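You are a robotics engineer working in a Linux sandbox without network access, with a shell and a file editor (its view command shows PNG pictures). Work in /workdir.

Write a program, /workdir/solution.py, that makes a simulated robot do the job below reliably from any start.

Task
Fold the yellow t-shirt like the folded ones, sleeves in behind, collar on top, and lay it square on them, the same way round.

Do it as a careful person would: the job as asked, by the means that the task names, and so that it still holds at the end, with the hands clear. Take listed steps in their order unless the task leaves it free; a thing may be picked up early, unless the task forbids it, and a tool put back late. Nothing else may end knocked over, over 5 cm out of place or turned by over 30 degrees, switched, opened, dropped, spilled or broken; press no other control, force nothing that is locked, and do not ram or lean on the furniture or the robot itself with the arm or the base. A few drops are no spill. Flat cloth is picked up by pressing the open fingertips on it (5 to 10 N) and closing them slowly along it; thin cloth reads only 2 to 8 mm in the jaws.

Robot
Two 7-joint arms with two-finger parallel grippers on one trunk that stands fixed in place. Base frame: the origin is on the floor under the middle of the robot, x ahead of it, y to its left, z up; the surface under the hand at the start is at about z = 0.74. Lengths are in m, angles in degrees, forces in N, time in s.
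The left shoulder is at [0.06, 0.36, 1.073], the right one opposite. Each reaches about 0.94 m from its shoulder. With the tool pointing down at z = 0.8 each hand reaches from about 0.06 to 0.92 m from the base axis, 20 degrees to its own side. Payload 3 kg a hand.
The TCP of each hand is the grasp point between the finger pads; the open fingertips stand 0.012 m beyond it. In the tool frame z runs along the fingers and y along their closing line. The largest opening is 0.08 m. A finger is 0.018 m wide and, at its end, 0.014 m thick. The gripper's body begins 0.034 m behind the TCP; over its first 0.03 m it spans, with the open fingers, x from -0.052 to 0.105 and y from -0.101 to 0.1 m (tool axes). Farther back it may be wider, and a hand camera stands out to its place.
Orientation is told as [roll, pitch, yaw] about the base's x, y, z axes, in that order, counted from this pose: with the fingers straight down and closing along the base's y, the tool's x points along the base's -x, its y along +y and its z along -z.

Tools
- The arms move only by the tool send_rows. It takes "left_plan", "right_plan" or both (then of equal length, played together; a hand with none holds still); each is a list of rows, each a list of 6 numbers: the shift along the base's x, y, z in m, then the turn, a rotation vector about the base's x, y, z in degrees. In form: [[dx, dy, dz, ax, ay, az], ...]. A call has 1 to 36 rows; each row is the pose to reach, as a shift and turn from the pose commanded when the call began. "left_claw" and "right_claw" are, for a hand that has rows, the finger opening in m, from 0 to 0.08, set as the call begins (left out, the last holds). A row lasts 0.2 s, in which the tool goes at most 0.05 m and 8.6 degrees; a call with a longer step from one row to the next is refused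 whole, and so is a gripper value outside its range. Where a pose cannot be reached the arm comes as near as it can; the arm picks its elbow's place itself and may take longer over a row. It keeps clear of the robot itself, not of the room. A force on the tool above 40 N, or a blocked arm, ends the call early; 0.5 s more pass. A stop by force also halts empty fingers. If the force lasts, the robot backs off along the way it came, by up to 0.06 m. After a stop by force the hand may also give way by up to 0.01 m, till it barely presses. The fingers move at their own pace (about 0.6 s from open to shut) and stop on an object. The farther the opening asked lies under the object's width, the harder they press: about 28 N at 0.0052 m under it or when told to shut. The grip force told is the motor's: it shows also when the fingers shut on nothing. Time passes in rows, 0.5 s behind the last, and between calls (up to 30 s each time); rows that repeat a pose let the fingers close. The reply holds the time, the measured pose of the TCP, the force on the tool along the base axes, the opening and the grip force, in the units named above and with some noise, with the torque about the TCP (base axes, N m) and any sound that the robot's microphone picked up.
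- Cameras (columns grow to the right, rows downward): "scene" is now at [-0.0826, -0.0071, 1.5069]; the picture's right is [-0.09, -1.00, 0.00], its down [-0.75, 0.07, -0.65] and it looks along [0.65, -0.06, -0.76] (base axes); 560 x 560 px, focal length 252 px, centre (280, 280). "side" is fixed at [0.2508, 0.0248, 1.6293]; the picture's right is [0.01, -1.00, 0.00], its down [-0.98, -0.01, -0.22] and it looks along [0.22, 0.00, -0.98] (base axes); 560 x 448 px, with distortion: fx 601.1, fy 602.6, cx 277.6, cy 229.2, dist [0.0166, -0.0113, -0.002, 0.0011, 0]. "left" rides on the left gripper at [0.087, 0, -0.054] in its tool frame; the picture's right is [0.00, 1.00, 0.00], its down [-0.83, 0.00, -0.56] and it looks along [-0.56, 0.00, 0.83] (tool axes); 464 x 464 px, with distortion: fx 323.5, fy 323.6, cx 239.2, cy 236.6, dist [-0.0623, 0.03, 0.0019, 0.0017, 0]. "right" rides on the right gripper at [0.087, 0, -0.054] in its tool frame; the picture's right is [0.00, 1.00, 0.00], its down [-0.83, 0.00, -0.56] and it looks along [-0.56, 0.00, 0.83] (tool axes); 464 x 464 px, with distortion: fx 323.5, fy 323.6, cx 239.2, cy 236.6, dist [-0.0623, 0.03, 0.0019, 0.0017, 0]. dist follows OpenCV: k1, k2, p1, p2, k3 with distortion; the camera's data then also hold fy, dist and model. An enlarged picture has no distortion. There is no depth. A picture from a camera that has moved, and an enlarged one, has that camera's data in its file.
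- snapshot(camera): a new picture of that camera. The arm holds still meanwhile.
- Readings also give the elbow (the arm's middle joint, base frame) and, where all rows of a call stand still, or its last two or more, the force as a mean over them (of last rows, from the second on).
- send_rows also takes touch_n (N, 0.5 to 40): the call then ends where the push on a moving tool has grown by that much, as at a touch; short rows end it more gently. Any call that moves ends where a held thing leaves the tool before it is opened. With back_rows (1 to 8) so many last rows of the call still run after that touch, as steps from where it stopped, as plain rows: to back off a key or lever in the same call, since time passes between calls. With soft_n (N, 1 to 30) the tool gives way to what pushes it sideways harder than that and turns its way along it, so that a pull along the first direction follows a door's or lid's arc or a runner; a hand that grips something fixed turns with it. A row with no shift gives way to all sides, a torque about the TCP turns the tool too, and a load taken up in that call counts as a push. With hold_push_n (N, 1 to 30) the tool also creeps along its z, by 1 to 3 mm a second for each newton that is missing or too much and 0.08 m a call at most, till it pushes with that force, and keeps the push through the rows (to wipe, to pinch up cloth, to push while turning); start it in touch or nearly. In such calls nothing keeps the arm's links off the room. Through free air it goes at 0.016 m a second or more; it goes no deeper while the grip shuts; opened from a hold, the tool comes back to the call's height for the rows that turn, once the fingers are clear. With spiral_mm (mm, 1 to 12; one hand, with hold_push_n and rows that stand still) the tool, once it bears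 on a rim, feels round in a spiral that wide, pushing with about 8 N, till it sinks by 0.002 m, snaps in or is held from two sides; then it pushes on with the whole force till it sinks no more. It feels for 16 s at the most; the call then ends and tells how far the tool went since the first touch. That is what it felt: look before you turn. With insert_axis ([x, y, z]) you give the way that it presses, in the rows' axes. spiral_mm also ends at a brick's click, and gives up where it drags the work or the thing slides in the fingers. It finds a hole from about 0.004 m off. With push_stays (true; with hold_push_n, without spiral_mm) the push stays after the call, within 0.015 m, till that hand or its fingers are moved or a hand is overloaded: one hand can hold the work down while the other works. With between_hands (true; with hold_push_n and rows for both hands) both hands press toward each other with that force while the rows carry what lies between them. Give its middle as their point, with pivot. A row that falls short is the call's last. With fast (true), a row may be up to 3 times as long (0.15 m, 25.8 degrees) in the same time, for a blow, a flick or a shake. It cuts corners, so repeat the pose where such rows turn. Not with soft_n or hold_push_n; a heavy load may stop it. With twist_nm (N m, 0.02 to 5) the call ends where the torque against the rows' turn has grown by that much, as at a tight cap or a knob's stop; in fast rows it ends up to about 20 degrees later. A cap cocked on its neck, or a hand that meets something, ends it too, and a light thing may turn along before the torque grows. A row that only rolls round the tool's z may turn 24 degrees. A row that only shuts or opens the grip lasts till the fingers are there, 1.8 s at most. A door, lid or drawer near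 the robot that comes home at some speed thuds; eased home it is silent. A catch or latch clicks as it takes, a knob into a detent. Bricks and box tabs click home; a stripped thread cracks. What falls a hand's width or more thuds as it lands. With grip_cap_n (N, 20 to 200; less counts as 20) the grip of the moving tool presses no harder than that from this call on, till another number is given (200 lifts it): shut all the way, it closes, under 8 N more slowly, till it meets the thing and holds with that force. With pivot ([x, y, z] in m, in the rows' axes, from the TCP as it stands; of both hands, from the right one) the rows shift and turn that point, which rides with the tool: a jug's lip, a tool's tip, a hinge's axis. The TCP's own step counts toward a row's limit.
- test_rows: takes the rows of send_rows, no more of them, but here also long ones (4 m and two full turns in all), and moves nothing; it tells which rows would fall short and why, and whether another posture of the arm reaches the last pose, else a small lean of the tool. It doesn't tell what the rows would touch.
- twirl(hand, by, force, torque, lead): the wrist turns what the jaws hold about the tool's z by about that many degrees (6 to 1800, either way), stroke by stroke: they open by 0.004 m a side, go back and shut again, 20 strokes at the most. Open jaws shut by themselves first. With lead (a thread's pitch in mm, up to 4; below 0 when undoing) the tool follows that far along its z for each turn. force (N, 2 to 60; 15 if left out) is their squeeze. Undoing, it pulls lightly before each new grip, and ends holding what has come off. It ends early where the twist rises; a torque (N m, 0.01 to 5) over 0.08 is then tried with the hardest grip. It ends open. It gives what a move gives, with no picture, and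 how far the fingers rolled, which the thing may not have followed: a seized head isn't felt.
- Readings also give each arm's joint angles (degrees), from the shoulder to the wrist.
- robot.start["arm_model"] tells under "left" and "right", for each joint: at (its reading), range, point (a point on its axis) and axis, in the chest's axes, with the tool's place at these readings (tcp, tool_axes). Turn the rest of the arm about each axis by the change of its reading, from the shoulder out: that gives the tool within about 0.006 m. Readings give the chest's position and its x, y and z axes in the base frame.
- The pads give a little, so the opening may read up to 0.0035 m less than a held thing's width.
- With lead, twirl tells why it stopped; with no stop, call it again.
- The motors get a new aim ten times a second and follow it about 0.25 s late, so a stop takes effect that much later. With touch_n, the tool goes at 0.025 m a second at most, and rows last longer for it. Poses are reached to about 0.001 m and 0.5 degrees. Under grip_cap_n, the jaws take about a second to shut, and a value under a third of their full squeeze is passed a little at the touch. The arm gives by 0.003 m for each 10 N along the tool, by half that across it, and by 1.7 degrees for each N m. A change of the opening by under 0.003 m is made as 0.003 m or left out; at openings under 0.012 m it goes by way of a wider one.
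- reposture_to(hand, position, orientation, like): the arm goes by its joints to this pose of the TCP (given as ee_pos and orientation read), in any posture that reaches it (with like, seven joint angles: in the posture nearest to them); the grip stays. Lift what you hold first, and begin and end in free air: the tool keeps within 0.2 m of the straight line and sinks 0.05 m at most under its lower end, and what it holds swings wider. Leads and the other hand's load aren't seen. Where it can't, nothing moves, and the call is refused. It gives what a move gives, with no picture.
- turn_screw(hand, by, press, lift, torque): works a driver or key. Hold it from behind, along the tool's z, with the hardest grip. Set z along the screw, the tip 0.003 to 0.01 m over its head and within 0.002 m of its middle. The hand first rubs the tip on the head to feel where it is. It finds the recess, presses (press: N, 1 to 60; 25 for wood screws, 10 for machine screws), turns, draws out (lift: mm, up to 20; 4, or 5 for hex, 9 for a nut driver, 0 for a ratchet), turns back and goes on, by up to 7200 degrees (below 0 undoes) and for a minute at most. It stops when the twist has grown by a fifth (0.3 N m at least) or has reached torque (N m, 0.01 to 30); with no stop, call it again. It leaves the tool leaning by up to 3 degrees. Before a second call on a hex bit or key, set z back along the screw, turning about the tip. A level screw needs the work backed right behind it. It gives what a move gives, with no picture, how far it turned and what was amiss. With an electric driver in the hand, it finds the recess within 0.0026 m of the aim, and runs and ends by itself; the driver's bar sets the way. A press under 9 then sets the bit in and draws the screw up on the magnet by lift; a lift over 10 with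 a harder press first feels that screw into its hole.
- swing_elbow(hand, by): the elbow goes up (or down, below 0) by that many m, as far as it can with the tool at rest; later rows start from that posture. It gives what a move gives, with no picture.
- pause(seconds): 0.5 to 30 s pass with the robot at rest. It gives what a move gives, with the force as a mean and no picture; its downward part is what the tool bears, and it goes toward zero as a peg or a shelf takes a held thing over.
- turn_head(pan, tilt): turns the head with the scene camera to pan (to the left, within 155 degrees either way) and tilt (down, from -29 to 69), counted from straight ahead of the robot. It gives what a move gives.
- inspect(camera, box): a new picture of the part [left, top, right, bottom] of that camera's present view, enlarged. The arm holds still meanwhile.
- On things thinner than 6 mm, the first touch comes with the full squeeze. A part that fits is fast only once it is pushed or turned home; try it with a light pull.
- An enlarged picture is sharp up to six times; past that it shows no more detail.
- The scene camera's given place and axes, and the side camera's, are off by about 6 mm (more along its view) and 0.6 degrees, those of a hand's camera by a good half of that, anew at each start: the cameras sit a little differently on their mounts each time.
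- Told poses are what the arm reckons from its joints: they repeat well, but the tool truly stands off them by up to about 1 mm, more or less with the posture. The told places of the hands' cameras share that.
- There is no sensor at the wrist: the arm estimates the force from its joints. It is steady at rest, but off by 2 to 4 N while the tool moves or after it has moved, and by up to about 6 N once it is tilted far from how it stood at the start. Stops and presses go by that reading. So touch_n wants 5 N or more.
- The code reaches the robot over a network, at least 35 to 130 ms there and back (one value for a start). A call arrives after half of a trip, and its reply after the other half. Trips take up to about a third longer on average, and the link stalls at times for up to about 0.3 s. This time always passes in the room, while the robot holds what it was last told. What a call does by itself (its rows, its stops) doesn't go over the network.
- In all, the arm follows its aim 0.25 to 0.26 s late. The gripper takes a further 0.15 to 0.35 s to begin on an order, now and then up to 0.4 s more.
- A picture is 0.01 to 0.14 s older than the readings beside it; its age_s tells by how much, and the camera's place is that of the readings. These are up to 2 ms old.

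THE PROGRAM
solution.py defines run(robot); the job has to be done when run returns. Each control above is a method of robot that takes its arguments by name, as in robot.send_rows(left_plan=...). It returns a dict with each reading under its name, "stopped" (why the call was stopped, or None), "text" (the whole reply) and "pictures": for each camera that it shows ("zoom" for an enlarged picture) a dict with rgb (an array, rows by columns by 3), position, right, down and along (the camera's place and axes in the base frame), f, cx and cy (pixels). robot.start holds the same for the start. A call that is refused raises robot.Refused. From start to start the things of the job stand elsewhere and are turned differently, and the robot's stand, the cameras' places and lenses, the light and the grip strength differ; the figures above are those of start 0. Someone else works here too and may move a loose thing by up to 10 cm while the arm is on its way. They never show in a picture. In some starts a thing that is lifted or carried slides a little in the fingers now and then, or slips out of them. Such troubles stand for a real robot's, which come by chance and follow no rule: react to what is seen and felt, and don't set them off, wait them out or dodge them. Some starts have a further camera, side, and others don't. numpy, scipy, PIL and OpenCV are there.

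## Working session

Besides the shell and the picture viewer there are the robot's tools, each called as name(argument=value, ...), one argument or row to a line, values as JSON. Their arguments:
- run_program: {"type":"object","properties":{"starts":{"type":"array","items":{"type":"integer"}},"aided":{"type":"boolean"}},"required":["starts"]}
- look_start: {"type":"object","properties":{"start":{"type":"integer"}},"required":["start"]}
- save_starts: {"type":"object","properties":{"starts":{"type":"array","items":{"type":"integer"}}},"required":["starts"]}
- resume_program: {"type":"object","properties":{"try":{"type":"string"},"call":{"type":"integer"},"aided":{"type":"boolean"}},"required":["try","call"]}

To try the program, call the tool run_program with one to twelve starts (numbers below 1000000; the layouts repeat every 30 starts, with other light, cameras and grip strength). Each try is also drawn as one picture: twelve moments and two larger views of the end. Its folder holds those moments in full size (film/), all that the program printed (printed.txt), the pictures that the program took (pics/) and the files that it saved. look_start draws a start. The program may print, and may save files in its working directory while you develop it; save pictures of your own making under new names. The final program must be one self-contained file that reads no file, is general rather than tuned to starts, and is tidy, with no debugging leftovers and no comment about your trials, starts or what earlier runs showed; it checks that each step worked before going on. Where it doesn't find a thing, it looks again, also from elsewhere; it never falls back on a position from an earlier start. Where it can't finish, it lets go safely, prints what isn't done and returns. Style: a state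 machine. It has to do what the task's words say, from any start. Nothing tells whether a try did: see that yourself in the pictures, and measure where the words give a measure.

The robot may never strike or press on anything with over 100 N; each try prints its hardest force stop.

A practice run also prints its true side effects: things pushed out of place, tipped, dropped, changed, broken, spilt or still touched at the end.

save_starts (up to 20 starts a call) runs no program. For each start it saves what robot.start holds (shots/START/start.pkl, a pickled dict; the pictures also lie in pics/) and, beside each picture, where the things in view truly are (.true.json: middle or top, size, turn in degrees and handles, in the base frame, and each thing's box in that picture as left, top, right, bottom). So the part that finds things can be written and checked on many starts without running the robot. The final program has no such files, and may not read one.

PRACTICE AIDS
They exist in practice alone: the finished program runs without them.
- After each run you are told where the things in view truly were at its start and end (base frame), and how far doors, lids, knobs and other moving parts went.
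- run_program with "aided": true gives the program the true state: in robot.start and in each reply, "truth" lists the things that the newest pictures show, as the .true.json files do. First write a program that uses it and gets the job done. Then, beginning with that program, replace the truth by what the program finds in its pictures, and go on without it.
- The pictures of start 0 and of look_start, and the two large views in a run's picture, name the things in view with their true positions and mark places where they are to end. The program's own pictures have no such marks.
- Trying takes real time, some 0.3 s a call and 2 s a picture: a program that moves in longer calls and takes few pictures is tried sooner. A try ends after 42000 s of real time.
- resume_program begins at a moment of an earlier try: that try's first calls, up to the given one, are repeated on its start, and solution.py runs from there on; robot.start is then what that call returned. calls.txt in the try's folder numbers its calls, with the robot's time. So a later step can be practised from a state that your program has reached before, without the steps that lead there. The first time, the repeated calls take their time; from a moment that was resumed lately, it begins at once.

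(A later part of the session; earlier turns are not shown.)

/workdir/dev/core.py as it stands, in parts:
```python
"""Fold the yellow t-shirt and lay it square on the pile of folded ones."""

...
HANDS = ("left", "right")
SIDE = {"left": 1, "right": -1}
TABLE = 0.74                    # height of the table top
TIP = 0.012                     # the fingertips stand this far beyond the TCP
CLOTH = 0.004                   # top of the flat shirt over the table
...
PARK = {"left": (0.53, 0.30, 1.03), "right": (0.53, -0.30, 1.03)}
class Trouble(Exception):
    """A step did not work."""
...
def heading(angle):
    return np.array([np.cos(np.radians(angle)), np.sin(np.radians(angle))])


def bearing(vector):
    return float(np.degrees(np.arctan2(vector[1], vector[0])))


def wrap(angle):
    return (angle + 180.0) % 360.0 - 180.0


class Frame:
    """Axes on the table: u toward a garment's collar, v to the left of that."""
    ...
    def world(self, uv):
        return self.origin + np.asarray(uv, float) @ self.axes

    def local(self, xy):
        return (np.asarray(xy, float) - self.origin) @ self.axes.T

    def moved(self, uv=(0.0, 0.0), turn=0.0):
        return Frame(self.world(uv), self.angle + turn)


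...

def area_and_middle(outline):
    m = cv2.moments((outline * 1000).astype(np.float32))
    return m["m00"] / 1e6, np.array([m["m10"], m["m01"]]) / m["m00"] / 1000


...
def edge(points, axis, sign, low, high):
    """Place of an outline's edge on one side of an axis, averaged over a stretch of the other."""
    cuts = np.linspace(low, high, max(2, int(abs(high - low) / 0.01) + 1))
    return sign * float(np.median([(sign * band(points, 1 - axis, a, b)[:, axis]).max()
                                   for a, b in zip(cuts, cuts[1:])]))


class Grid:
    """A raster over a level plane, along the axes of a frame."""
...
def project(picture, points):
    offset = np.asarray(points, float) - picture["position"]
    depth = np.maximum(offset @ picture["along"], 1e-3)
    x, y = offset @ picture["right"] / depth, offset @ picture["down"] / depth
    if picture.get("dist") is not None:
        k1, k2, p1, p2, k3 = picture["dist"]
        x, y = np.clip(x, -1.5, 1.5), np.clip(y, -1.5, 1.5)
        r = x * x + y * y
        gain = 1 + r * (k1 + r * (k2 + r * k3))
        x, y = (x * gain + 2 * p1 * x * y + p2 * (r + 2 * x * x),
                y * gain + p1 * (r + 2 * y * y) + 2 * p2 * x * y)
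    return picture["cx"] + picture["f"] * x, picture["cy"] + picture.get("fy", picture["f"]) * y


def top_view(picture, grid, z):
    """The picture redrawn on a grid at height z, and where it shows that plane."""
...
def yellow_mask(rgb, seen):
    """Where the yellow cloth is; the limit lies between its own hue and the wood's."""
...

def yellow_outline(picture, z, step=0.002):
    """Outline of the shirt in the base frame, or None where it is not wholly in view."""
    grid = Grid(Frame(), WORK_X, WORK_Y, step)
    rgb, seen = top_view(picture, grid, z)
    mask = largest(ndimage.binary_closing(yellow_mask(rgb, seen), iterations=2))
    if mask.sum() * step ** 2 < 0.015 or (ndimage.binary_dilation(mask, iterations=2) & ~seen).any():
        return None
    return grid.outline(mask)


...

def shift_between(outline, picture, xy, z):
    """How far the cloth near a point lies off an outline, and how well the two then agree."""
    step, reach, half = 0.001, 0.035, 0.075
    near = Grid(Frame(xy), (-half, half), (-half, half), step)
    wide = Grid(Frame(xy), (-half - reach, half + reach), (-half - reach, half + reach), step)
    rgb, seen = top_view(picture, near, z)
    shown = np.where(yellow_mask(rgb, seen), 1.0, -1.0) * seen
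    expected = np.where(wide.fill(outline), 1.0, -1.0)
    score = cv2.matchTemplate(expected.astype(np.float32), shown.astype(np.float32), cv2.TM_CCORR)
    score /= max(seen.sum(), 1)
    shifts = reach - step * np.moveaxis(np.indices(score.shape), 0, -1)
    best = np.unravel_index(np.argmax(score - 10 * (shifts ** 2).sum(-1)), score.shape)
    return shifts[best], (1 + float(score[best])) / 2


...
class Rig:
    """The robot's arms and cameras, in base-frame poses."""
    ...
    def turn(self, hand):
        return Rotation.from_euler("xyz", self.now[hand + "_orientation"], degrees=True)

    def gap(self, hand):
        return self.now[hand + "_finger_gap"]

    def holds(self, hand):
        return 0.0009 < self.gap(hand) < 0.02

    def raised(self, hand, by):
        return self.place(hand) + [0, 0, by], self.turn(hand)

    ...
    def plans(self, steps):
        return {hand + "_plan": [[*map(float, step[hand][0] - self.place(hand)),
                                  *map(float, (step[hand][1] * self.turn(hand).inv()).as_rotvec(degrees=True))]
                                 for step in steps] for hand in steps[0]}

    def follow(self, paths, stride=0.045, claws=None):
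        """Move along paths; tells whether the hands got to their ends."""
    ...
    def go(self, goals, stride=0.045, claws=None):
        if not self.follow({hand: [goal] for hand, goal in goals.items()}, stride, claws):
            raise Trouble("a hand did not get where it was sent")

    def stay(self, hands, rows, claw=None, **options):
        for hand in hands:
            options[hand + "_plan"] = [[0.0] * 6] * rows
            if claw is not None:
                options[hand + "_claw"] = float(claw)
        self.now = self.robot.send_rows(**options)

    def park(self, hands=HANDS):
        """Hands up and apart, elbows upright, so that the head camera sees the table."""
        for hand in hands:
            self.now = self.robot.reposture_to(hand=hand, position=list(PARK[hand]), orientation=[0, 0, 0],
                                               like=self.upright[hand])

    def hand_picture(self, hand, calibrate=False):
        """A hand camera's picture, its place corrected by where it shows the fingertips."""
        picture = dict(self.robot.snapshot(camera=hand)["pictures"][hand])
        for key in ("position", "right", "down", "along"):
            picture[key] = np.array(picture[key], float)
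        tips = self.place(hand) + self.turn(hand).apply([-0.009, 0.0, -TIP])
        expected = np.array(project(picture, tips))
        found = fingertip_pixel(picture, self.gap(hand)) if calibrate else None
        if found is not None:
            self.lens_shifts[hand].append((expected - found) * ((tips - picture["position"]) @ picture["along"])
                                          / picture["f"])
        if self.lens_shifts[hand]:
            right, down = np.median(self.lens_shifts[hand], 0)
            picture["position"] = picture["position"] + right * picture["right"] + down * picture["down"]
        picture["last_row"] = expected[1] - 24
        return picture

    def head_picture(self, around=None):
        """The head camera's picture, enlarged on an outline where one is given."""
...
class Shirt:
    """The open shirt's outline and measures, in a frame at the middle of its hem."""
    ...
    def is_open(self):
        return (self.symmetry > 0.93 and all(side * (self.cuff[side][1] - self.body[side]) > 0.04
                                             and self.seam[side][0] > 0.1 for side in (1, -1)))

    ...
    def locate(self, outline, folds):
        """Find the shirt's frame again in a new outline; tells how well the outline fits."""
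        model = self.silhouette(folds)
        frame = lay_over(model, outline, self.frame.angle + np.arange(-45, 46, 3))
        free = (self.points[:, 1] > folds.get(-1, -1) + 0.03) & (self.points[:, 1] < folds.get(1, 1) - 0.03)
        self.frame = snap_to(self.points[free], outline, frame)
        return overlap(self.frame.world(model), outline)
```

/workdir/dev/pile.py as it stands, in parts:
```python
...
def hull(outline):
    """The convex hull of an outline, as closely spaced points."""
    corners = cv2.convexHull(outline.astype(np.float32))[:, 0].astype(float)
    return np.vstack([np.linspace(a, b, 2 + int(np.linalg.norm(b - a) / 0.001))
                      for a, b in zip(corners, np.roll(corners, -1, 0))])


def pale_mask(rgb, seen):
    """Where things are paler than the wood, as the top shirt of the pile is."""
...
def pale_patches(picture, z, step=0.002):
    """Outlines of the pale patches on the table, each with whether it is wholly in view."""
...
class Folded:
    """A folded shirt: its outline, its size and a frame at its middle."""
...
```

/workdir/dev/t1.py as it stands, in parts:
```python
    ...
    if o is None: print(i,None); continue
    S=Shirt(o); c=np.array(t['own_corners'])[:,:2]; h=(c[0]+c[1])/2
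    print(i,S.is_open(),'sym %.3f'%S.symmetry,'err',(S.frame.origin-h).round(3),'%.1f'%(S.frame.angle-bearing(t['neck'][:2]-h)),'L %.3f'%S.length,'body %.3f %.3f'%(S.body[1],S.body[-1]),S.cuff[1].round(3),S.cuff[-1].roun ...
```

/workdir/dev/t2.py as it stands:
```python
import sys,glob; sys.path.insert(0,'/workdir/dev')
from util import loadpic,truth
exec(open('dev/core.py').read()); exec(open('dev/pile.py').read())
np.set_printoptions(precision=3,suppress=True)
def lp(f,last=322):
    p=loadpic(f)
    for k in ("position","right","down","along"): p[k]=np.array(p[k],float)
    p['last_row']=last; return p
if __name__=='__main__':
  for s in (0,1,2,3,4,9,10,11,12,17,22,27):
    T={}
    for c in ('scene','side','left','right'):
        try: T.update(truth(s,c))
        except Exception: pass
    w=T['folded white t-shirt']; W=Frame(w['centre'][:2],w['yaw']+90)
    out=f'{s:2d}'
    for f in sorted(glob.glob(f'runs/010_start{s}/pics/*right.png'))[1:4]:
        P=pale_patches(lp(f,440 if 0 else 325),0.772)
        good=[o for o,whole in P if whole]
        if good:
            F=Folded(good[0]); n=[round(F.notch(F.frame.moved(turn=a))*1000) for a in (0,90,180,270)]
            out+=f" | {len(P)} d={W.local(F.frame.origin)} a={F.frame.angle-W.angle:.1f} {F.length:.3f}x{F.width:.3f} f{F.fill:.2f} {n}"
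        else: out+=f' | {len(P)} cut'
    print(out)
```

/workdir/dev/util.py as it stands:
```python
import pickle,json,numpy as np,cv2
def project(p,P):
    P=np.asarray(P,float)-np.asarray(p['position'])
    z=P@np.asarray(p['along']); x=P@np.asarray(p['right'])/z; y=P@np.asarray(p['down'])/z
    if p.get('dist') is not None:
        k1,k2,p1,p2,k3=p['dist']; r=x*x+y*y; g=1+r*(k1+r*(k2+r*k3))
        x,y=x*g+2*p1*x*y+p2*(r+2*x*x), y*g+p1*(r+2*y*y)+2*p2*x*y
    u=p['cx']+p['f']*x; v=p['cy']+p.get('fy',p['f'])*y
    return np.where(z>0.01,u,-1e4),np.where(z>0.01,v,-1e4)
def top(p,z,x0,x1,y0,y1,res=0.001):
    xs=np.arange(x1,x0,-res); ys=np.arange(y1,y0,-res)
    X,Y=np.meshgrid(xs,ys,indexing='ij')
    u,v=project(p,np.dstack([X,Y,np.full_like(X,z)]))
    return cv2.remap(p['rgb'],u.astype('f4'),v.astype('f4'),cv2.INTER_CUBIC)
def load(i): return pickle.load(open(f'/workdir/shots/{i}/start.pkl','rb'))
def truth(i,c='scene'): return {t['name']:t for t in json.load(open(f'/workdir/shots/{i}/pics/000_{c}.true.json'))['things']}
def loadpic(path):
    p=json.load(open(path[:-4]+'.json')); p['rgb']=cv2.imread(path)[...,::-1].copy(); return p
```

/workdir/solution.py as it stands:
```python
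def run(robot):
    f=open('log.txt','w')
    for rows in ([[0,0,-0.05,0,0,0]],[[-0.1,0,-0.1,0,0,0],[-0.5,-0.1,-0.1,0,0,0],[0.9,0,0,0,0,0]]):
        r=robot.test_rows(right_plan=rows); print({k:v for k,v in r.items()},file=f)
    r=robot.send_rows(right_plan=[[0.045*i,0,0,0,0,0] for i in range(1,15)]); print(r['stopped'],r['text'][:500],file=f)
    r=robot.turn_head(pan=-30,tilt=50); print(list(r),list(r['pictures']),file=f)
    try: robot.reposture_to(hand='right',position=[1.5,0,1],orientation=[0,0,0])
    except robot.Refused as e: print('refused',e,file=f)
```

```bash
cd /workdir && python3 - <<'E'
s=open('dev/core.py').read()
s=s.replace('''def area_and_middle''','''def view_pose(xy, z, yaw):
    """The hand pose that puts its camera at this place, looking down past the fingers."""
    return pose(np.asarray(xy) + 0.059 * heading(yaw), z - 0.084, yaw, 23, yaw + 180)


def area_and_middle''',1)
s=s.replace('''    def stay(self''','''    def reaches(self, hand, goals):
        steps = [{hand: goal} for goal in goals]
        return "fall short" not in self.robot.test_rows(**self.plans(steps))["text"]

    def stay(self''',1)
a=s.index('    def park('); b=s.index('    def hand_picture')
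s=s[:a]+'''    def travel(self, hand, goal):
        """Take an empty hand to a pose in free air, with its elbow upright."""
        try:
            self.now = self.robot.reposture_to(hand=hand, position=goal[0].tolist(), like=self.upright[hand],
                                               orientation=goal[1].as_euler("xyz", degrees=True).tolist())
        except self.robot.Refused:
            self.follow({hand: [goal]})

    def park(self, hands=HANDS):
        """Hands up and apart, so that the head camera sees the table."""
        for hand in hands:
            if np.linalg.norm(self.place(hand) - PARK[hand]) > 0.01 or self.turn(hand).magnitude() > 0.05:
                self.travel(hand, pose(PARK[hand][:2], PARK[hand][2]))

    def look_down(self, xy, z, yaw):
        """The right hand's picture of the table from a place above it."""
        self.travel("right", view_pose(xy, z, yaw))
        return self.hand_picture("right", calibrate=True)

'''+s[b:]
# keep the print inside the yellow outline
s=s.replace('''def yellow_outline(picture, z, step=0.002):''','''def yellow_outline(picture, z, step=0.002):''')
open('dev/core.py','w').write(s)
E
cat > dev/job.py <<'E'


# ---------------------------------------------------------------- handling cloth

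PRESS = 7.0                     # push of the open fingertips on the cloth, N
SIDE_OPENING, SIDE_COVER = 0.031, -0.002
HALF_OPENING, HALF_COVER, HALF_INSET = 0.034, -0.001, 0.009
CARRY_OPENING, CARRY_COVER = 0.07, -0.004
HEM_MARGIN, SHOULDER_MARGIN = -0.002, 0.007
OVERHANG = 0.004
LAY_LEAN, LAY_DRAG, LAY_HEIGHT, LAY_SHIFT = 0, 0.012, 0.032, 0.006
LIFT_BACK = 0.6


class Pinch:
    """A pinch across the cloth's edge, at a point where the edge faces a compass direction.

    The outer fingertip covers the edge by a little, or stands a little off it; the inner
    one comes down on the anchor, the point of the cloth that then stays with the hand.
    """

    def __init__(self, at, outward, yaw, opening, cover):
        self.at, self.outward, self.yaw = np.array(at, float), outward, yaw
        self.opening, self.cover = opening, cover

    def anchor(self):
        return self.at - heading(self.outward) * (self.cover + self.opening)

    def pose(self, z):
        return pose(self.at - heading(self.outward) * (self.cover + self.opening / 2), z, self.yaw)

    def arc(self, hinge, slack, landing, spread=0.0, tilt=0.0):
        """Poses that turn the pinched cloth over a hinge, whose u points to the pinch."""
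        reach, along = hinge.local(self.anchor())
        lead = hinge.local(self.pose(0)[0][:2]) - [slack + reach, along]
        twist = wrap(self.outward - hinge.angle)
        poses = []
        for part in np.arange(1, 15) / 14:
            cos, sin = np.cos(np.pi * part), np.sin(np.pi * part)
            xy = hinge.world([slack + reach * cos, along] + lead * max(0.0, 1 - 2 * part))
            place, turn = pose(xy, TABLE + TIP + 0.002 + 0.7 * reach * sin + landing * part,
                               self.yaw - twist * (1 - cos), spread * min(1.0, 2 * part), self.yaw)
            poses.append((place, pose(xy, 0, 0, tilt * part ** 2, hinge.angle)[1] * turn))
        return poses


class Hands:
    """Pinching, turning over and letting go of cloth."""

    def __init__(self, rig):
        self.rig = rig

    def pinch(self, pinches, outline, z, least=0.0009):
        """Aim each hand by its own camera and pinch; a hand that misses tries farther in."""
        rig, found, waiting = self.rig, [], dict(pinches)
        for attempt in range(3):
            rig.go({hand: pinch.pose(z + TIP + 0.065) for hand, pinch in waiting.items()},
                   claws={hand: pinch.opening for hand, pinch in waiting.items()})
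            for hand, pinch in waiting.items():
                if attempt == 0:
                    found.append(np.zeros(2))
                picture = rig.hand_picture(hand, calibrate=True)
                index = list(pinches).index(hand)
                shift, agreement = shift_between(outline + found[index], picture, pinch.at, z)
                if attempt == 0 and (agreement < 0.93 or np.abs(shift).max() > 0.031):
                    raise Trouble("the shirt does not lie where it was seen")
                if agreement > 0.93:
                    pinch.at += shift
                    found[index] = found[index] + shift
            self.mean_shift = np.mean(found, 0)
            rig.follow({hand: [pinch.pose(z + TIP + 0.03), pinch.pose(z + TIP + 0.003)]
                        for hand, pinch in waiting.items()})
            rig.stay(waiting, 7, hold_push_n=PRESS)
            rig.stay(waiting, 2, claw=0, hold_push_n=PRESS)
            waiting = {hand: pinch for hand, pinch in waiting.items() if not least < rig.gap(hand) < 0.02}
            if not waiting:
                return
            rig.stay(waiting, 1, claw=max(pinch.opening for pinch in waiting.values()))
            rig.go({hand: rig.raised(hand, 0.05) for hand in waiting})
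            for pinch in waiting.values():
                pinch.cover += 0.005
        raise Trouble("the cloth could not be pinched")

    def turn_over(self, pinches, hinge, arcs, opening, sweep, sink):
        """Carry the pinches along their arcs, let go and stroke the cloth's ends flat."""
        rig = self.rig
        if not rig.follow(arcs) or not all(rig.holds(hand) for hand in arcs):
            raise Trouble("the cloth was not carried over")
        rig.stay(arcs, 1, claw=opening)
        strokes = {}
        for hand, pinch in pinches.items():
            way = heading(2 * hinge.angle + 180 - pinch.outward)
            place, turn = arcs[hand][-1]
            strokes[hand] = [(place + [*way * far, up - sink], turn) for far, up in
                             ((sweep / 4, 0), (sweep, 0), (sweep + 0.012, 0.025), (sweep + 0.012, 0.06))]
        rig.follow(strokes, stride=0.02)

    def withdraw(self):
        """Each hand to its own side, low under the other arm, and then to its parking place."""
        rig = self.rig
        inside = [hand for hand in HANDS if SIDE[hand] * rig.place(hand)[1] < 0.16]
        if inside:
            rig.follow({hand: [pose((rig.place(hand)[0], SIDE[hand] * 0.17),
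                                    max(rig.place(hand)[2], 0.85 if rig.place(hand)[0] < 0.45 else 0.9))]
                        for hand in inside})
        rig.park()


# ---------------------------------------------------------------- the job

class Job:
    """The state machine: each state does one step and returns the next state."""

    def __init__(self, robot):
        self.rig = Rig(robot)
        self.hands = Hands(self.rig)
        self.shirt = self.outline = self.pile = self.pile_z = self.packet = None
        self.folds = {}

    def run(self):
        state = self.find_pile
        while state is not None:
            state = state()

    def find_pile(self):
        self.survey_pile([(0.5, -0.47), (0.5, -0.7), (0.5, -0.25)])
        return self.find_shirt

    def survey_pile(self, places):
        rig = self.rig
        for place in places:
            for _ in range(3):
                patches = pale_patches(rig.look_down(place, 1.27, -90), TABLE + 0.03)
                if not patches:
                    break
                outline, whole = min(patches, key=lambda patch: not patch[1])
                place = area_and_middle(outline)[1]
                if whole and self.measure_pile(Folded(outline).frame):
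                    return
        raise Trouble("the pile of folded shirts was not found")

    def measure_pile(self, rough):
        """Two views of the pile; its rim's height is where they agree."""
        pictures = [self.rig.look_down(rough.world((u, 0)), 1.15, rough.angle - 90) for u in (-0.08, 0.08)]
        z = TABLE + 0.03
        for _ in range(2):
            seen = [[Folded(outline) for outline, whole in pale_patches(picture, z) if whole] for picture in pictures]
            if not all(seen):
                return False
            views = [min(piles, key=lambda pile: np.linalg.norm(pile.frame.origin - rough.origin)) for piles in seen]
            slopes = [(picture["position"][:2] - view.frame.origin) / (picture["position"][2] - z)
                      for picture, view in zip(pictures, views)]
            apart, closing = views[0].frame.origin - views[1].frame.origin, slopes[1] - slopes[0]
            z += float(apart @ closing / (closing @ closing))
        turn = wrap(views[1].frame.angle - views[0].frame.angle)
        if abs(turn) > 4 or not TABLE < z < TABLE + 0.15 or min(view.fill for view in views) < 0.88:
            return False
        self.pile, self.pile_z = views[0], z
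        self.pile.frame = Frame((views[0].frame.origin + views[1].frame.origin) / 2, views[0].frame.angle + turn / 2)
        return True

    def shirt_outline(self):
        self.rig.park()
        outline = yellow_outline(self.rig.head_picture(), TABLE + CLOTH)
        if outline is not None:
            outline = yellow_outline(self.rig.head_picture(outline), TABLE + CLOTH)
        if outline is None:
            raise Trouble("the yellow shirt was not found")
        return outline

    def find_shirt(self):
        self.outline = self.shirt_outline()
        self.shirt = Shirt(self.outline)
        if not self.shirt.is_open():
            raise Trouble("the shirt does not lie open")
        return self.fold_side

    def fold_side(self):
        shirt, frame = self.shirt, self.shirt.frame
        side = -1 if 1 in self.folds else 1
        far, near = HANDS[::side]
        seam = shirt.seam[side]
        facing = bearing(side * np.array([-seam[1], seam[0]]))
        pinches = {near: Pinch(frame.world((0.022, shirt.body[side])), frame.angle + side * 90, frame.angle,
                               SIDE_OPENING, SIDE_COVER),
                   far: Pinch(frame.world(shirt.cuff[side] + 0.026 * seam), frame.angle + facing,
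                              frame.angle + facing - side * 90, SIDE_OPENING, SIDE_COVER)}
        self.hands.pinch(pinches, self.outline, TABLE + CLOTH)
        hem, shoulder = (side * (self.pile.width / 2 + margin) for margin in (HEM_MARGIN, SHOULDER_MARGIN))
        hinge = Frame(frame.world((0, hem)) + self.hands.mean_shift,
                      frame.angle + bearing([shirt.length, shoulder - hem]) + side * 90)
        landing = {near: 0.012, far: 0.017 if self.folds else 0.012}
        arcs = {hand: pinch.arc(hinge, 0.015, landing[hand]) for hand, pinch in pinches.items()}
        self.hands.turn_over(pinches, hinge, arcs, opening=0.02, sweep=0.05, sink=0)
        self.hands.withdraw()
        self.folds[side] = side * self.pile.width / 2
        return self.check_side

    def check_side(self):
        self.outline = self.shirt_outline()
        if self.shirt.locate(self.outline, self.folds) < 0.85:
            raise Trouble("the side was not folded in")
        return self.fold_half if len(self.folds) == 2 else self.fold_side

    def outline_from_above(self, height, z):
        picture = self.rig.look_down(area_and_middle(self.outline)[1], TABLE + height, self.shirt.frame.angle - 90)
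        outline = yellow_outline(picture, z)
        if outline is None:
            raise Trouble("the shirt does not lie where it was seen")
        return outline

    def fold_half(self):
        outline = self.outline = self.outline_from_above(0.44, TABLE + 0.008)
        self.rig.park()
        frame, length = self.shirt.frame, self.shirt.length
        points = frame.local(outline)
        hem, top = (np.mean([edge(points, 1, side, u, u + 0.06) for side in (1, -1)]) for u in (0.03, length - 0.12))
        frame = frame.moved((0, hem), bearing([length - 0.15, top - hem]))
        frame = frame.moved((edge(frame.local(outline), 0, -1, -0.07, 0.07), 0))
        points = frame.local(outline)
        length = points[:, 0].max()
        pinches = {}
        for hand, side in SIDE.items():
            v = edge(points, 1, side, length - 0.08, length - 0.04) - side * HALF_INSET
            pinches[hand] = Pinch(frame.world((edge(points, 0, 1, v - 0.007, v + 0.007), v)), frame.angle,
                                  frame.angle - side * 90, HALF_OPENING, HALF_COVER)
        if np.linalg.norm(pinches["left"].at - pinches["right"].at) < 0.135:
            raise Trouble("the shirt is too narrow for both hands")
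        self.hands.pinch(pinches, outline, TABLE + 0.008)
        hinge = Frame(frame.world(((length - 0.012 - OVERHANG) / 2, 0)) + self.hands.mean_shift, frame.angle)
        arcs = {hand: pinch.arc(hinge, 0.014, 0.028, spread=12, tilt=15) for hand, pinch in pinches.items()}
        self.hands.turn_over(pinches, hinge, arcs, opening=0.024, sweep=0.055, sink=0.008)
        self.hands.withdraw()
        return self.check_half

    def check_half(self):
        self.outline = self.shirt_outline()
        self.outline = hull(self.outline_from_above(0.38, TABLE + 0.012))
        self.packet = Folded(self.outline, self.shirt.frame.angle + 180)
        if self.packet.length > 0.65 * self.shirt.length or self.packet.fill < 0.85:
            raise Trouble("the shirt was not folded in half")
        return self.pick_up

    def pick_up(self):
        rig, packet = self.rig, self.packet
        pinch = Pinch(packet.frame.world((-packet.length / 2, 0)), packet.frame.angle + 180,
                      wrap(packet.frame.angle - 90), CARRY_OPENING, CARRY_COVER)
        rig.park()
        self.hands.pinch({"right": pinch}, self.outline, TABLE + 0.014, least=0.005)
        self.hang = packet.length - pinch.opening - pinch.cover + 0.01
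        start, way = rig.place("right")[:2], heading(packet.frame.angle) * self.hang * LIFT_BACK
        lift = [pose(start + 0.67 * way, TABLE + TIP + 0.7 * self.hang, pinch.yaw),
                pose(start + way, self.pile_z + TIP + self.hang + 0.04, pinch.yaw)]
        if not rig.follow({"right": lift}, stride=0.03) or not rig.holds("right"):
            raise Trouble("the folded shirt was not lifted")
        return self.lay_down

    def lay_down(self):
        rig, frame = self.rig, self.pile.frame
        start, high = rig.place("right")[:2], rig.place("right")[2]
        first, yaw = rig.now["right_orientation"][2], frame.angle - 90
        end = self.packet.length / 2 - self.hang + 0.01 + LAY_SHIFT
        begin = end + self.hang + LAY_DRAG
        over = frame.world((begin, 0))
        carry = [pose(start + (over - start) * part, high, first + (yaw - first) * part)
                 for part in (0.25, 0.5, 0.75, 1, 1)]
        if not rig.follow({"right": carry}, stride=0.03) or not rig.holds("right"):
            raise Trouble("the folded shirt was not carried to the pile")
        rig.hand_picture("right")
        touch, low = high - 0.025, self.pile_z + TIP + LAY_HEIGHT
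        for lean in (LAY_LEAN, LAY_LEAN - 10, LAY_LEAN - 20, LAY_LEAN - 30):
            lay = [pose(frame.world((begin + (end - begin) * part, 0)), touch + (low - touch) * part, yaw,
                        lean * min(1, 1.5 * part), frame.angle) for part in (0, 0.33, 0.67, 1)]
            if rig.reaches("right", lay):
                break
        rig.follow({"right": lay}, stride=0.02)
        rig.hand_picture("right")
        rig.stay(["right"], 2, claw=0.06)
        rig.follow({"right": [rig.raised("right", 0.04), rig.raised("right", 0.1)]}, stride=0.03)
        return self.check_pile

    def check_pile(self):
        frame = self.pile.frame
        picture = self.rig.look_down(frame.origin, 1.15, frame.angle - 90)
        outline = yellow_outline(picture, self.pile_z + 0.022)
        if outline is None:
            raise Trouble("the yellow shirt is not on the pile")
        self.laid = Folded(hull(outline), frame.angle)
        return None
E
cat > dev/harness.py <<'E'


# ======== development harness
import time,traceback
_LOG=open('log.txt','a')
def say(*a): print(*a,file=_LOG,flush=True)
np.set_printoptions(precision=3,suppress=True)
class Spy:
    def __init__(s,r): s.r=r; s.start=r.start; s.Refused=r.Refused; s.t0=time.time(); s.n=0; s.truth=r.start.get('truth')
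    def __getattr__(s,name):
        f=getattr(s.r,name)
        def call(**k):
            s.n+=1
            try: L=f(**k)
            except s.Refused as e: say(f'#{s.n} REFUSED',name,e); raise
            if L.get('truth'): s.truth=L['truth']
            if 'left_ee_pos' in L:
                hs=[h for h in HANDS if h+'_plan' in k or k.get('hand')==h]
                x={a:b for a,b in k.items() if not a.endswith('_plan') and a not in('like','position','orientation','hand')}
                first=L['text'].split('clock:')[0].strip().replace('\n',' / ')
                say(f"#{s.n} {name[:4]} t={L['clock']:.1f} w={time.time()-s.t0:.0f}",*[f"{a[:6]}={b if isinstance(b,str) else round(b,3)}" for a,b in x.items()],*[f"| {h[0]} {np.round(L[h+'_ee_pos'],3).tolist()} {np.round(L[h+'_orientation']).astype(int).tolist()} Fz={L[h+'_wrist_force'][2]} gap={L[h+'_finger_gap']*1000:.1f} g={L[h+'_grip_force']:.0f} E={np.round(L[h+'_elbow'],2).tolist()}".replace(', ',',') for h in hs],('!! '+first+str(L['stopped'])) if first or L['stopped'] else '')
            elif name=='test_rows': say(f'#{s.n} test',L['text'][:200].replace('\n',' / '))
            else: say(f'#{s.n} {name} {k}')
            return L
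        return call
    def thing(s,name):
        return ([t for t in s.truth or [] if name in t['name']] or [None])[0]
STARTS={0:(0.536,-0.012),1:(0.541,0.019),2:(0.563,-0.078),3:(0.562,-0.081),4:(0.538,-0.033),5:(0.508,-0.012),6:(0.515,-0.051),7:(0.546,-0.055),8:(0.536,-0.117),9:(0.549,0.029),10:(0.543,-0.038),11:(0.549,-0.114),12:(0.566,0.069),13:(0.561,-0.004),14:(0.489,-0.097),15:(0.531,-0.028),16:(0.528,-0.042),17:(0.532,-0.066),18:(0.562,0.027),19:(0.568,-0.042),20:(0.492,-0.006),21:(0.563,0.103),22:(0.539,0.004),23:(0.567,-0.033),24:(0.584,0.066),25:(0.57,0.039),26:(0.556,-0.01),27:(0.574,-0.011),28:(0.546,0.044),29:(0.54,-0.05)}
def which(spy):
    c=np.array(spy.thing('yellow')['centre'][:2]); return min(STARTS,key=lambda k:np.linalg.norm(c-STARTS[k]))
def tell(spy,tag,frame):
    t=spy.thing('yellow')
    if t: say('TRUTH',tag,'mid',frame.local(t['centre'][:2]),frame.local(np.array(t['own_corners']+[t['neck']])[:,:2]).round(3).tolist(),'top',t['top_z'],'open',t['lies_open'])
def traced(owner,name,after=None):
    f=getattr(owner,name) if not isinstance(owner,dict) else owner[name]
    def g(*a,**k):
        r=f(*a,**k)
        if after: after(r,*a,**k)
        return r
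    g.__name__=name
    if isinstance(owner,dict): owner[name]=g
    else: setattr(owner,name,g)
def folded(f,ref): return f'd={ref.local(f.frame.origin)} a={wrap(f.frame.angle-ref.angle):.1f} {f.length:.3f}x{f.width:.3f} fill {f.fill:.2f}'
def instrument(spy):
    traced(globals(),'shift_between',lambda r,*a:say('closeup',r[0],round(r[1],3)))
    traced(Hands,'pinch',lambda r,s,p,*a,**k:say('PINCH',[round(s.rig.gap(h)*1000,1) for h in p]))
    traced(Shirt,'locate',lambda r,s,o,f:say('FIT',f,round(r,3)))
    def pile(r,j,*a):
        w=spy.thing('white'); say('PILE',r,j.pile and folded(j.pile,Frame(w['centre'][:2],w['yaw']+90) if w else Frame()),j.pile_z)
    traced(Job,'measure_pile',pile)
    def above(o,j,h,z):
        if h>0.4:
            p=j.shirt.frame.local(o); say('STRIP',np.array([[edge(p,1,s,a,a+0.06) for a in (0.03,0.19,0.34)] for s in (1,-1)]).round(3).tolist())
    traced(Job,'outline_from_above',above)
    traced(Job,'check_half',lambda r,j:(say('PACKET',folded(j.packet,j.shirt.frame.moved(turn=180))),tell(spy,'packet',j.packet.frame)))
    def laid(r,j):
        say('LAID',folded(j.laid,j.pile.frame)); tell(spy,'end',j.pile.frame)
    traced(Job,'check_pile',laid)
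def side_views(j):
    f=j.pile.frame; j.rig.travel('right',pose(f.origin+[0,0.27],0.90,-90,25,-90)); j.rig.hand_picture('right')
def run(robot):
    spy=Spy(robot)
    try:
        instrument(spy); experiment(spy)
    except Exception as e:
        say(traceback.format_exc()); print('EXC',repr(e)[:80])
E
cat > dev/e8.py <<'E'
def experiment(spy):
    k=which(spy); i=[0,1,2,3,4,9,10,11,12,17,22,23].index(k)
    V=[dict(CARRY_OPENING=0.05),dict(CARRY_OPENING=0.06),dict(),dict(CARRY_OPENING=0.08),
       dict(CARRY_OPENING=0.06,LAY_LEAN=25),dict(LAY_LEAN=25),dict(CARRY_OPENING=0.08,LAY_LEAN=25),dict(LAY_DRAG=-0.02),
       dict(LAY_DRAG=0.05),dict(LAY_DRAG=0.05,LAY_LEAN=25,CARRY_OPENING=0.06),dict(CARRY_OPENING=0.06,CARRY_COVER=0.008),dict(LAY_HEIGHT=0.045)][i]
    globals().update(V); say(k,V)
    j=Job(spy); j.run(); side_views(j)
E
cat > mk.sh <<'E'
#!/bin/bash
if [ "$1" = final ]; then cat dev/core.py dev/pile.py dev/job.py dev/main.py > solution.py
else cat dev/core.py dev/pile.py dev/job.py dev/harness.py dev/$1.py > solution.py; fi
python3 -m pyflakes solution.py 2>/dev/null || python3 -c "import ast;ast.parse(open('solution.py').read())"
E
./mk.sh e8; grep -n "def pose" -A5 dev/core.py
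```

```text
53:def pose(xy, z, yaw=0.0, lean=0.0, toward=0.0):
54-    """TCP pose: turned by yaw, the fingertips leaning toward a compass direction."""
55-    axis = np.append(heading(toward - 90), 0.0)
56-    turn = Rotation.from_rotvec(np.radians(lean) * axis) * Rotation.from_euler("z", yaw, degrees=True)
57-    return np.array([xy[0], xy[1], z], float), turn
58-
```

```bash
cd /workdir && python3 - <<'E'
s=open('dev/core.py').read()
s=s.replace('''    shown = np.where(yellow_mask(rgb, seen), 1.0, -1.0) * seen
''','''    seen &= ~pale_mask(rgb, seen)
    shown = np.where(yellow_mask(rgb, seen), 1.0, -1.0) * seen
''')
open('dev/core.py','w').write(s)
E
cat > dev/mock.py <<'E'
"""Kinematic mock with synthetic pictures, only for catching coding errors."""
import sys,os,pickle,numpy as np,cv2
from scipy.spatial.transform import Rotation as Rot
os.makedirs('/tmp/mock',exist_ok=True); src=open('/workdir/solution.py').read(); os.chdir('/tmp/mock'); open('log.txt','w')
G={}; exec(src,G); Frame=G['Frame']
HALF=[(0,0.166),(0.265,0.167),(0.253,0.205),(0.346,0.2525),(0.413,0.14),(0.443,0.07),(0.453,0.055),(0.434,0.02)]
POLY=np.array(HALF+[(u,-v) for u,v in HALF[::-1]])
POLY=np.vstack([np.linspace(a,b,20) for a,b in zip(POLY,np.roll(POLY,-1,0))])
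PK=np.array([(-.112,.09),(.1,.092),(.112,.05),(.1,.02),(.1,-.02),(.112,-.05),(.1,-.092),(-.112,-.09)])
class R:
    class Refused(Exception): pass
    def __init__(s,k=0,script={}):
        s.start=pickle.load(open(f'/workdir/shots/{k}/start.pkl','rb')); s.L={a:b for a,b in s.start.items() if a not in('pictures','truth')}
        s.F=Frame((0.31,0.03),-11); s.pile=Frame((0.46,-0.41),-18); s.stage=0; s.n=0; s.held=False; s.script=script; s.pinches=0
        s.start['truth']=[dict(name='yellow t-shirt',centre=[0.536,-0.012,0.74],own_corners=[[0,0,0]]*4,neck=[0,0,0],top_z=0,lies_open=1)]
    def reply(s): s.L['clock']+=1; return dict(s.L,stopped=None,text='clock: 0',pictures={})
    def send_rows(s,**k):
        for h in ('left','right'):
            if h+'_plan' in k:
                P=np.array(k[h+'_plan'],float); assert 1<=len(P)<=36
                D=np.diff(np.vstack([np.zeros(6),P]),axis=0); assert np.linalg.norm(D[:,:3],axis=1).max()<=0.05
                Q=Rot.from_rotvec(np.vstack([np.zeros(3),P[:,3:]]),degrees=True); assert np.degrees((Q[1:]*Q[:-1].inv()).magnitude()).max()<8.6
                s.L[h+'_ee_pos']=(np.array(s.L[h+'_ee_pos'])+P[-1,:3]).tolist()
                s.L[h+'_orientation']=(Q[-1]*Rot.from_euler('xyz',s.L[h+'_orientation'],degrees=True)).as_euler('xyz',degrees=True).tolist()
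                if h+'_claw' in k:
                    c=k[h+'_claw']; assert 0<=c<=0.08
                    if c==0:
                        s.pinches+=1; c=0 if s.pinches in s.script.get('miss',()) else (0.008 if s.stage>=3 else 0.003); s.held=True
                    elif s.held and 0<s.L[h+'_finger_gap']<0.01: s.stage=min(4,s.stage+1); s.held=False
                    s.L[h+'_finger_gap']=c
        s.n+=1
        if s.n in s.script: s.script[s.n](s)
        return s.reply()
    def test_rows(s,**k): return dict(text='every row is in reach',stopped=None)
    def turn_head(s,**k): return s.reply()
    def reposture_to(s,hand,position,orientation,like=None):
        s.L[hand+'_ee_pos']=list(position); s.L[hand+'_orientation']=list(orientation); return s.reply()
    def render(s,p):
        n=p['rgb'].shape[0]; im=np.zeros((n,n,3),'u1'); im[:]=(120,95,65)
        P=POLY.copy()
        if s.stage>=1: P[:,1]=np.minimum(P[:,1],0.093)
        if s.stage>=2: P[:,1]=np.maximum(P[:,1],-0.093)
        Y=(s.F.world(P),0.745) if s.stage<3 else (s.F.moved((0.11,0),180).world(PK),0.752) if s.stage==3 else (s.pile.world(PK),0.794)
        for (o,z),c in (((s.pile.world(PK),0.772),(190,185,175)),(Y,(190,150,45))):
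            u,v=G['project'](p,np.c_[o,np.full(len(o),z)]); cv2.fillPoly(im,[np.round(np.clip(np.c_[u,v],-3e4,3e4)*16).astype('i4')],c,cv2.LINE_AA,4)
        if s.stage>=3:
            f=s.pile if s.stage==4 else s.F.moved((0.11,0),180); o=f.world([(-.1,.03),(-.03,.03),(-.03,-.03),(-.1,-.03)])
            u,v=G['project'](p,np.c_[o,np.full(4,Y[1])]); cv2.fillPoly(im,[np.round(np.c_[u,v]).astype('i4')],(90,50,90))
        return dict(p,rgb=im)
    def snapshot(s,camera):
        p=dict(s.start['pictures'][camera])
        for k in ('position','right','down','along'): p[k]=np.array(p[k],float)
        if camera!='scene':
            T=Rot.from_euler('xyz',s.L[camera+'_orientation'],degrees=True)
            p.update(position=s.L[camera+'_ee_pos']+T.apply([-0.087,0,0.054]),right=T.apply([0,1,0]),down=T.apply([.829,0,.559]),along=T.apply([.559,0,-.829]))
        return dict(pictures={camera:s.render(p)},text='',stopped=None)
    def inspect(s,camera,box):
        p=dict(s.start['pictures'][camera]); k=560/(box[2]-box[0])
        p.update(f=p['f']*k,cx=(p['cx']-box[0])*k,cy=(p['cy']-box[1])*k); p.pop('fy',None)
        return dict(pictures={'zoom':s.render(p)},text='',stopped=None)
if __name__=='__main__':
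    G['run'](R(script=eval(sys.argv[1]) if len(sys.argv)>1 else {})); os.system("grep -v '^#' log.txt; grep -c '^#' log.txt")
E
./mk.sh e8; time python3 dev/mock.py
```

```text
0 {'CARRY_OPENING': 0.05}
PILE True d=[ 0.46 -0.41] a=-18.0 0.226x0.184 fill 0.99 0.7720263639213639
closeup [0. 0.] 0.996
closeup [-0.001 -0.001] 0.997
PINCH [3.0, 3.0]
FIT {1: 0.09221168962429771} 0.988
closeup [-0.001  0.   ] 0.996
closeup [0.    0.001] 0.997
PINCH [3.0, 3.0]
FIT {1: 0.09221168962429771, -1: -0.09221168962429771} 0.987
STRIP [[0.093, 0.092, 0.093], [-0.094, -0.093, -0.093]]
closeup [0.001 0.003] 0.996
closeup [ 0.001 -0.002] 0.996
PINCH [3.0, 3.0]
PACKET d=[-0.111  0.   ] a=0.1 0.225x0.184 fill 0.99
TRUTH packet mid [-0.12  -0.002] [[0.409, 0.087], [0.409, 0.087], [0.409, 0.087], [0.409, 0.087], [0.409, 0.087]] top 0 open 1
closeup [-0.002 -0.003] 0.988
PINCH [8.0]
LAID d=[-0.  0.] a=-0.1 0.225x0.183 fill 0.99
TRUTH end mid [-0.05   0.402] [[-0.564, 0.248], [-0.564, 0.248], [-0.564, 0.248], [-0.564, 0.248], [-0.564, 0.248]] top 0 open 1
75
real	0m1.413s
user	0m1.444s
sys	0m0.142s
```

```bash
cd /workdir && cat > dev/t3.py <<'E'
exec(open('dev/t2.py').read().split("if __name__")[0])
for s in (0,1,2,3,4,9,10,11,12,17,22,27):
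    out=[]
    for f in sorted(glob.glob(f'runs/010_start{s}/pics/*t.png'))[5:11]:
        p=lp(f,312); c=p['position']+p['along']*((p['position'][2]-0.744)/-p['along'][2])
        rgb,seen=top_view(p,Grid(Frame(c[:2]),(-.075,.075),(-.075,.075),0.001),0.744)
        out.append(round(pale_mask(rgb,seen).sum()/seen.sum(),3))
    print(s,[float(x) for x in out])
E
python3 dev/t3.py
```

```text
0 [0.0, 0.0, 0.0, 0.0, 0.0, 0.0]
1 [0.0, 0.0, 0.0, 0.0, 0.0, 0.0]
2 [0.0, 0.0, 0.0, 0.0, 0.01, 0.02]
3 [0.006, 0.0, 0.0, 0.0, 0.046, 0.051]
4 [0.0, 0.0, 0.0, 0.0, 0.011, 0.0]
9 [0.001, 0.0, 0.0, 0.0, 0.003, 0.0]
10 [0.0, 0.0, 0.0, 0.0, 0.0, 0.0]
11 [0.0, 0.0, 0.0, 0.0, 0.0, 0.0]
12 [0.0, 0.0, 0.0, 0.0, 0.0, 0.0]
17 [0.0, 0.0, 0.0, 0.016, 0.0, 0.0]
22 [0.0, 0.0, 0.0, 0.0, 0.0, 0.0]
27 [0.0, 0.0, 0.0, 0.0, 0.0, 0.0]
```

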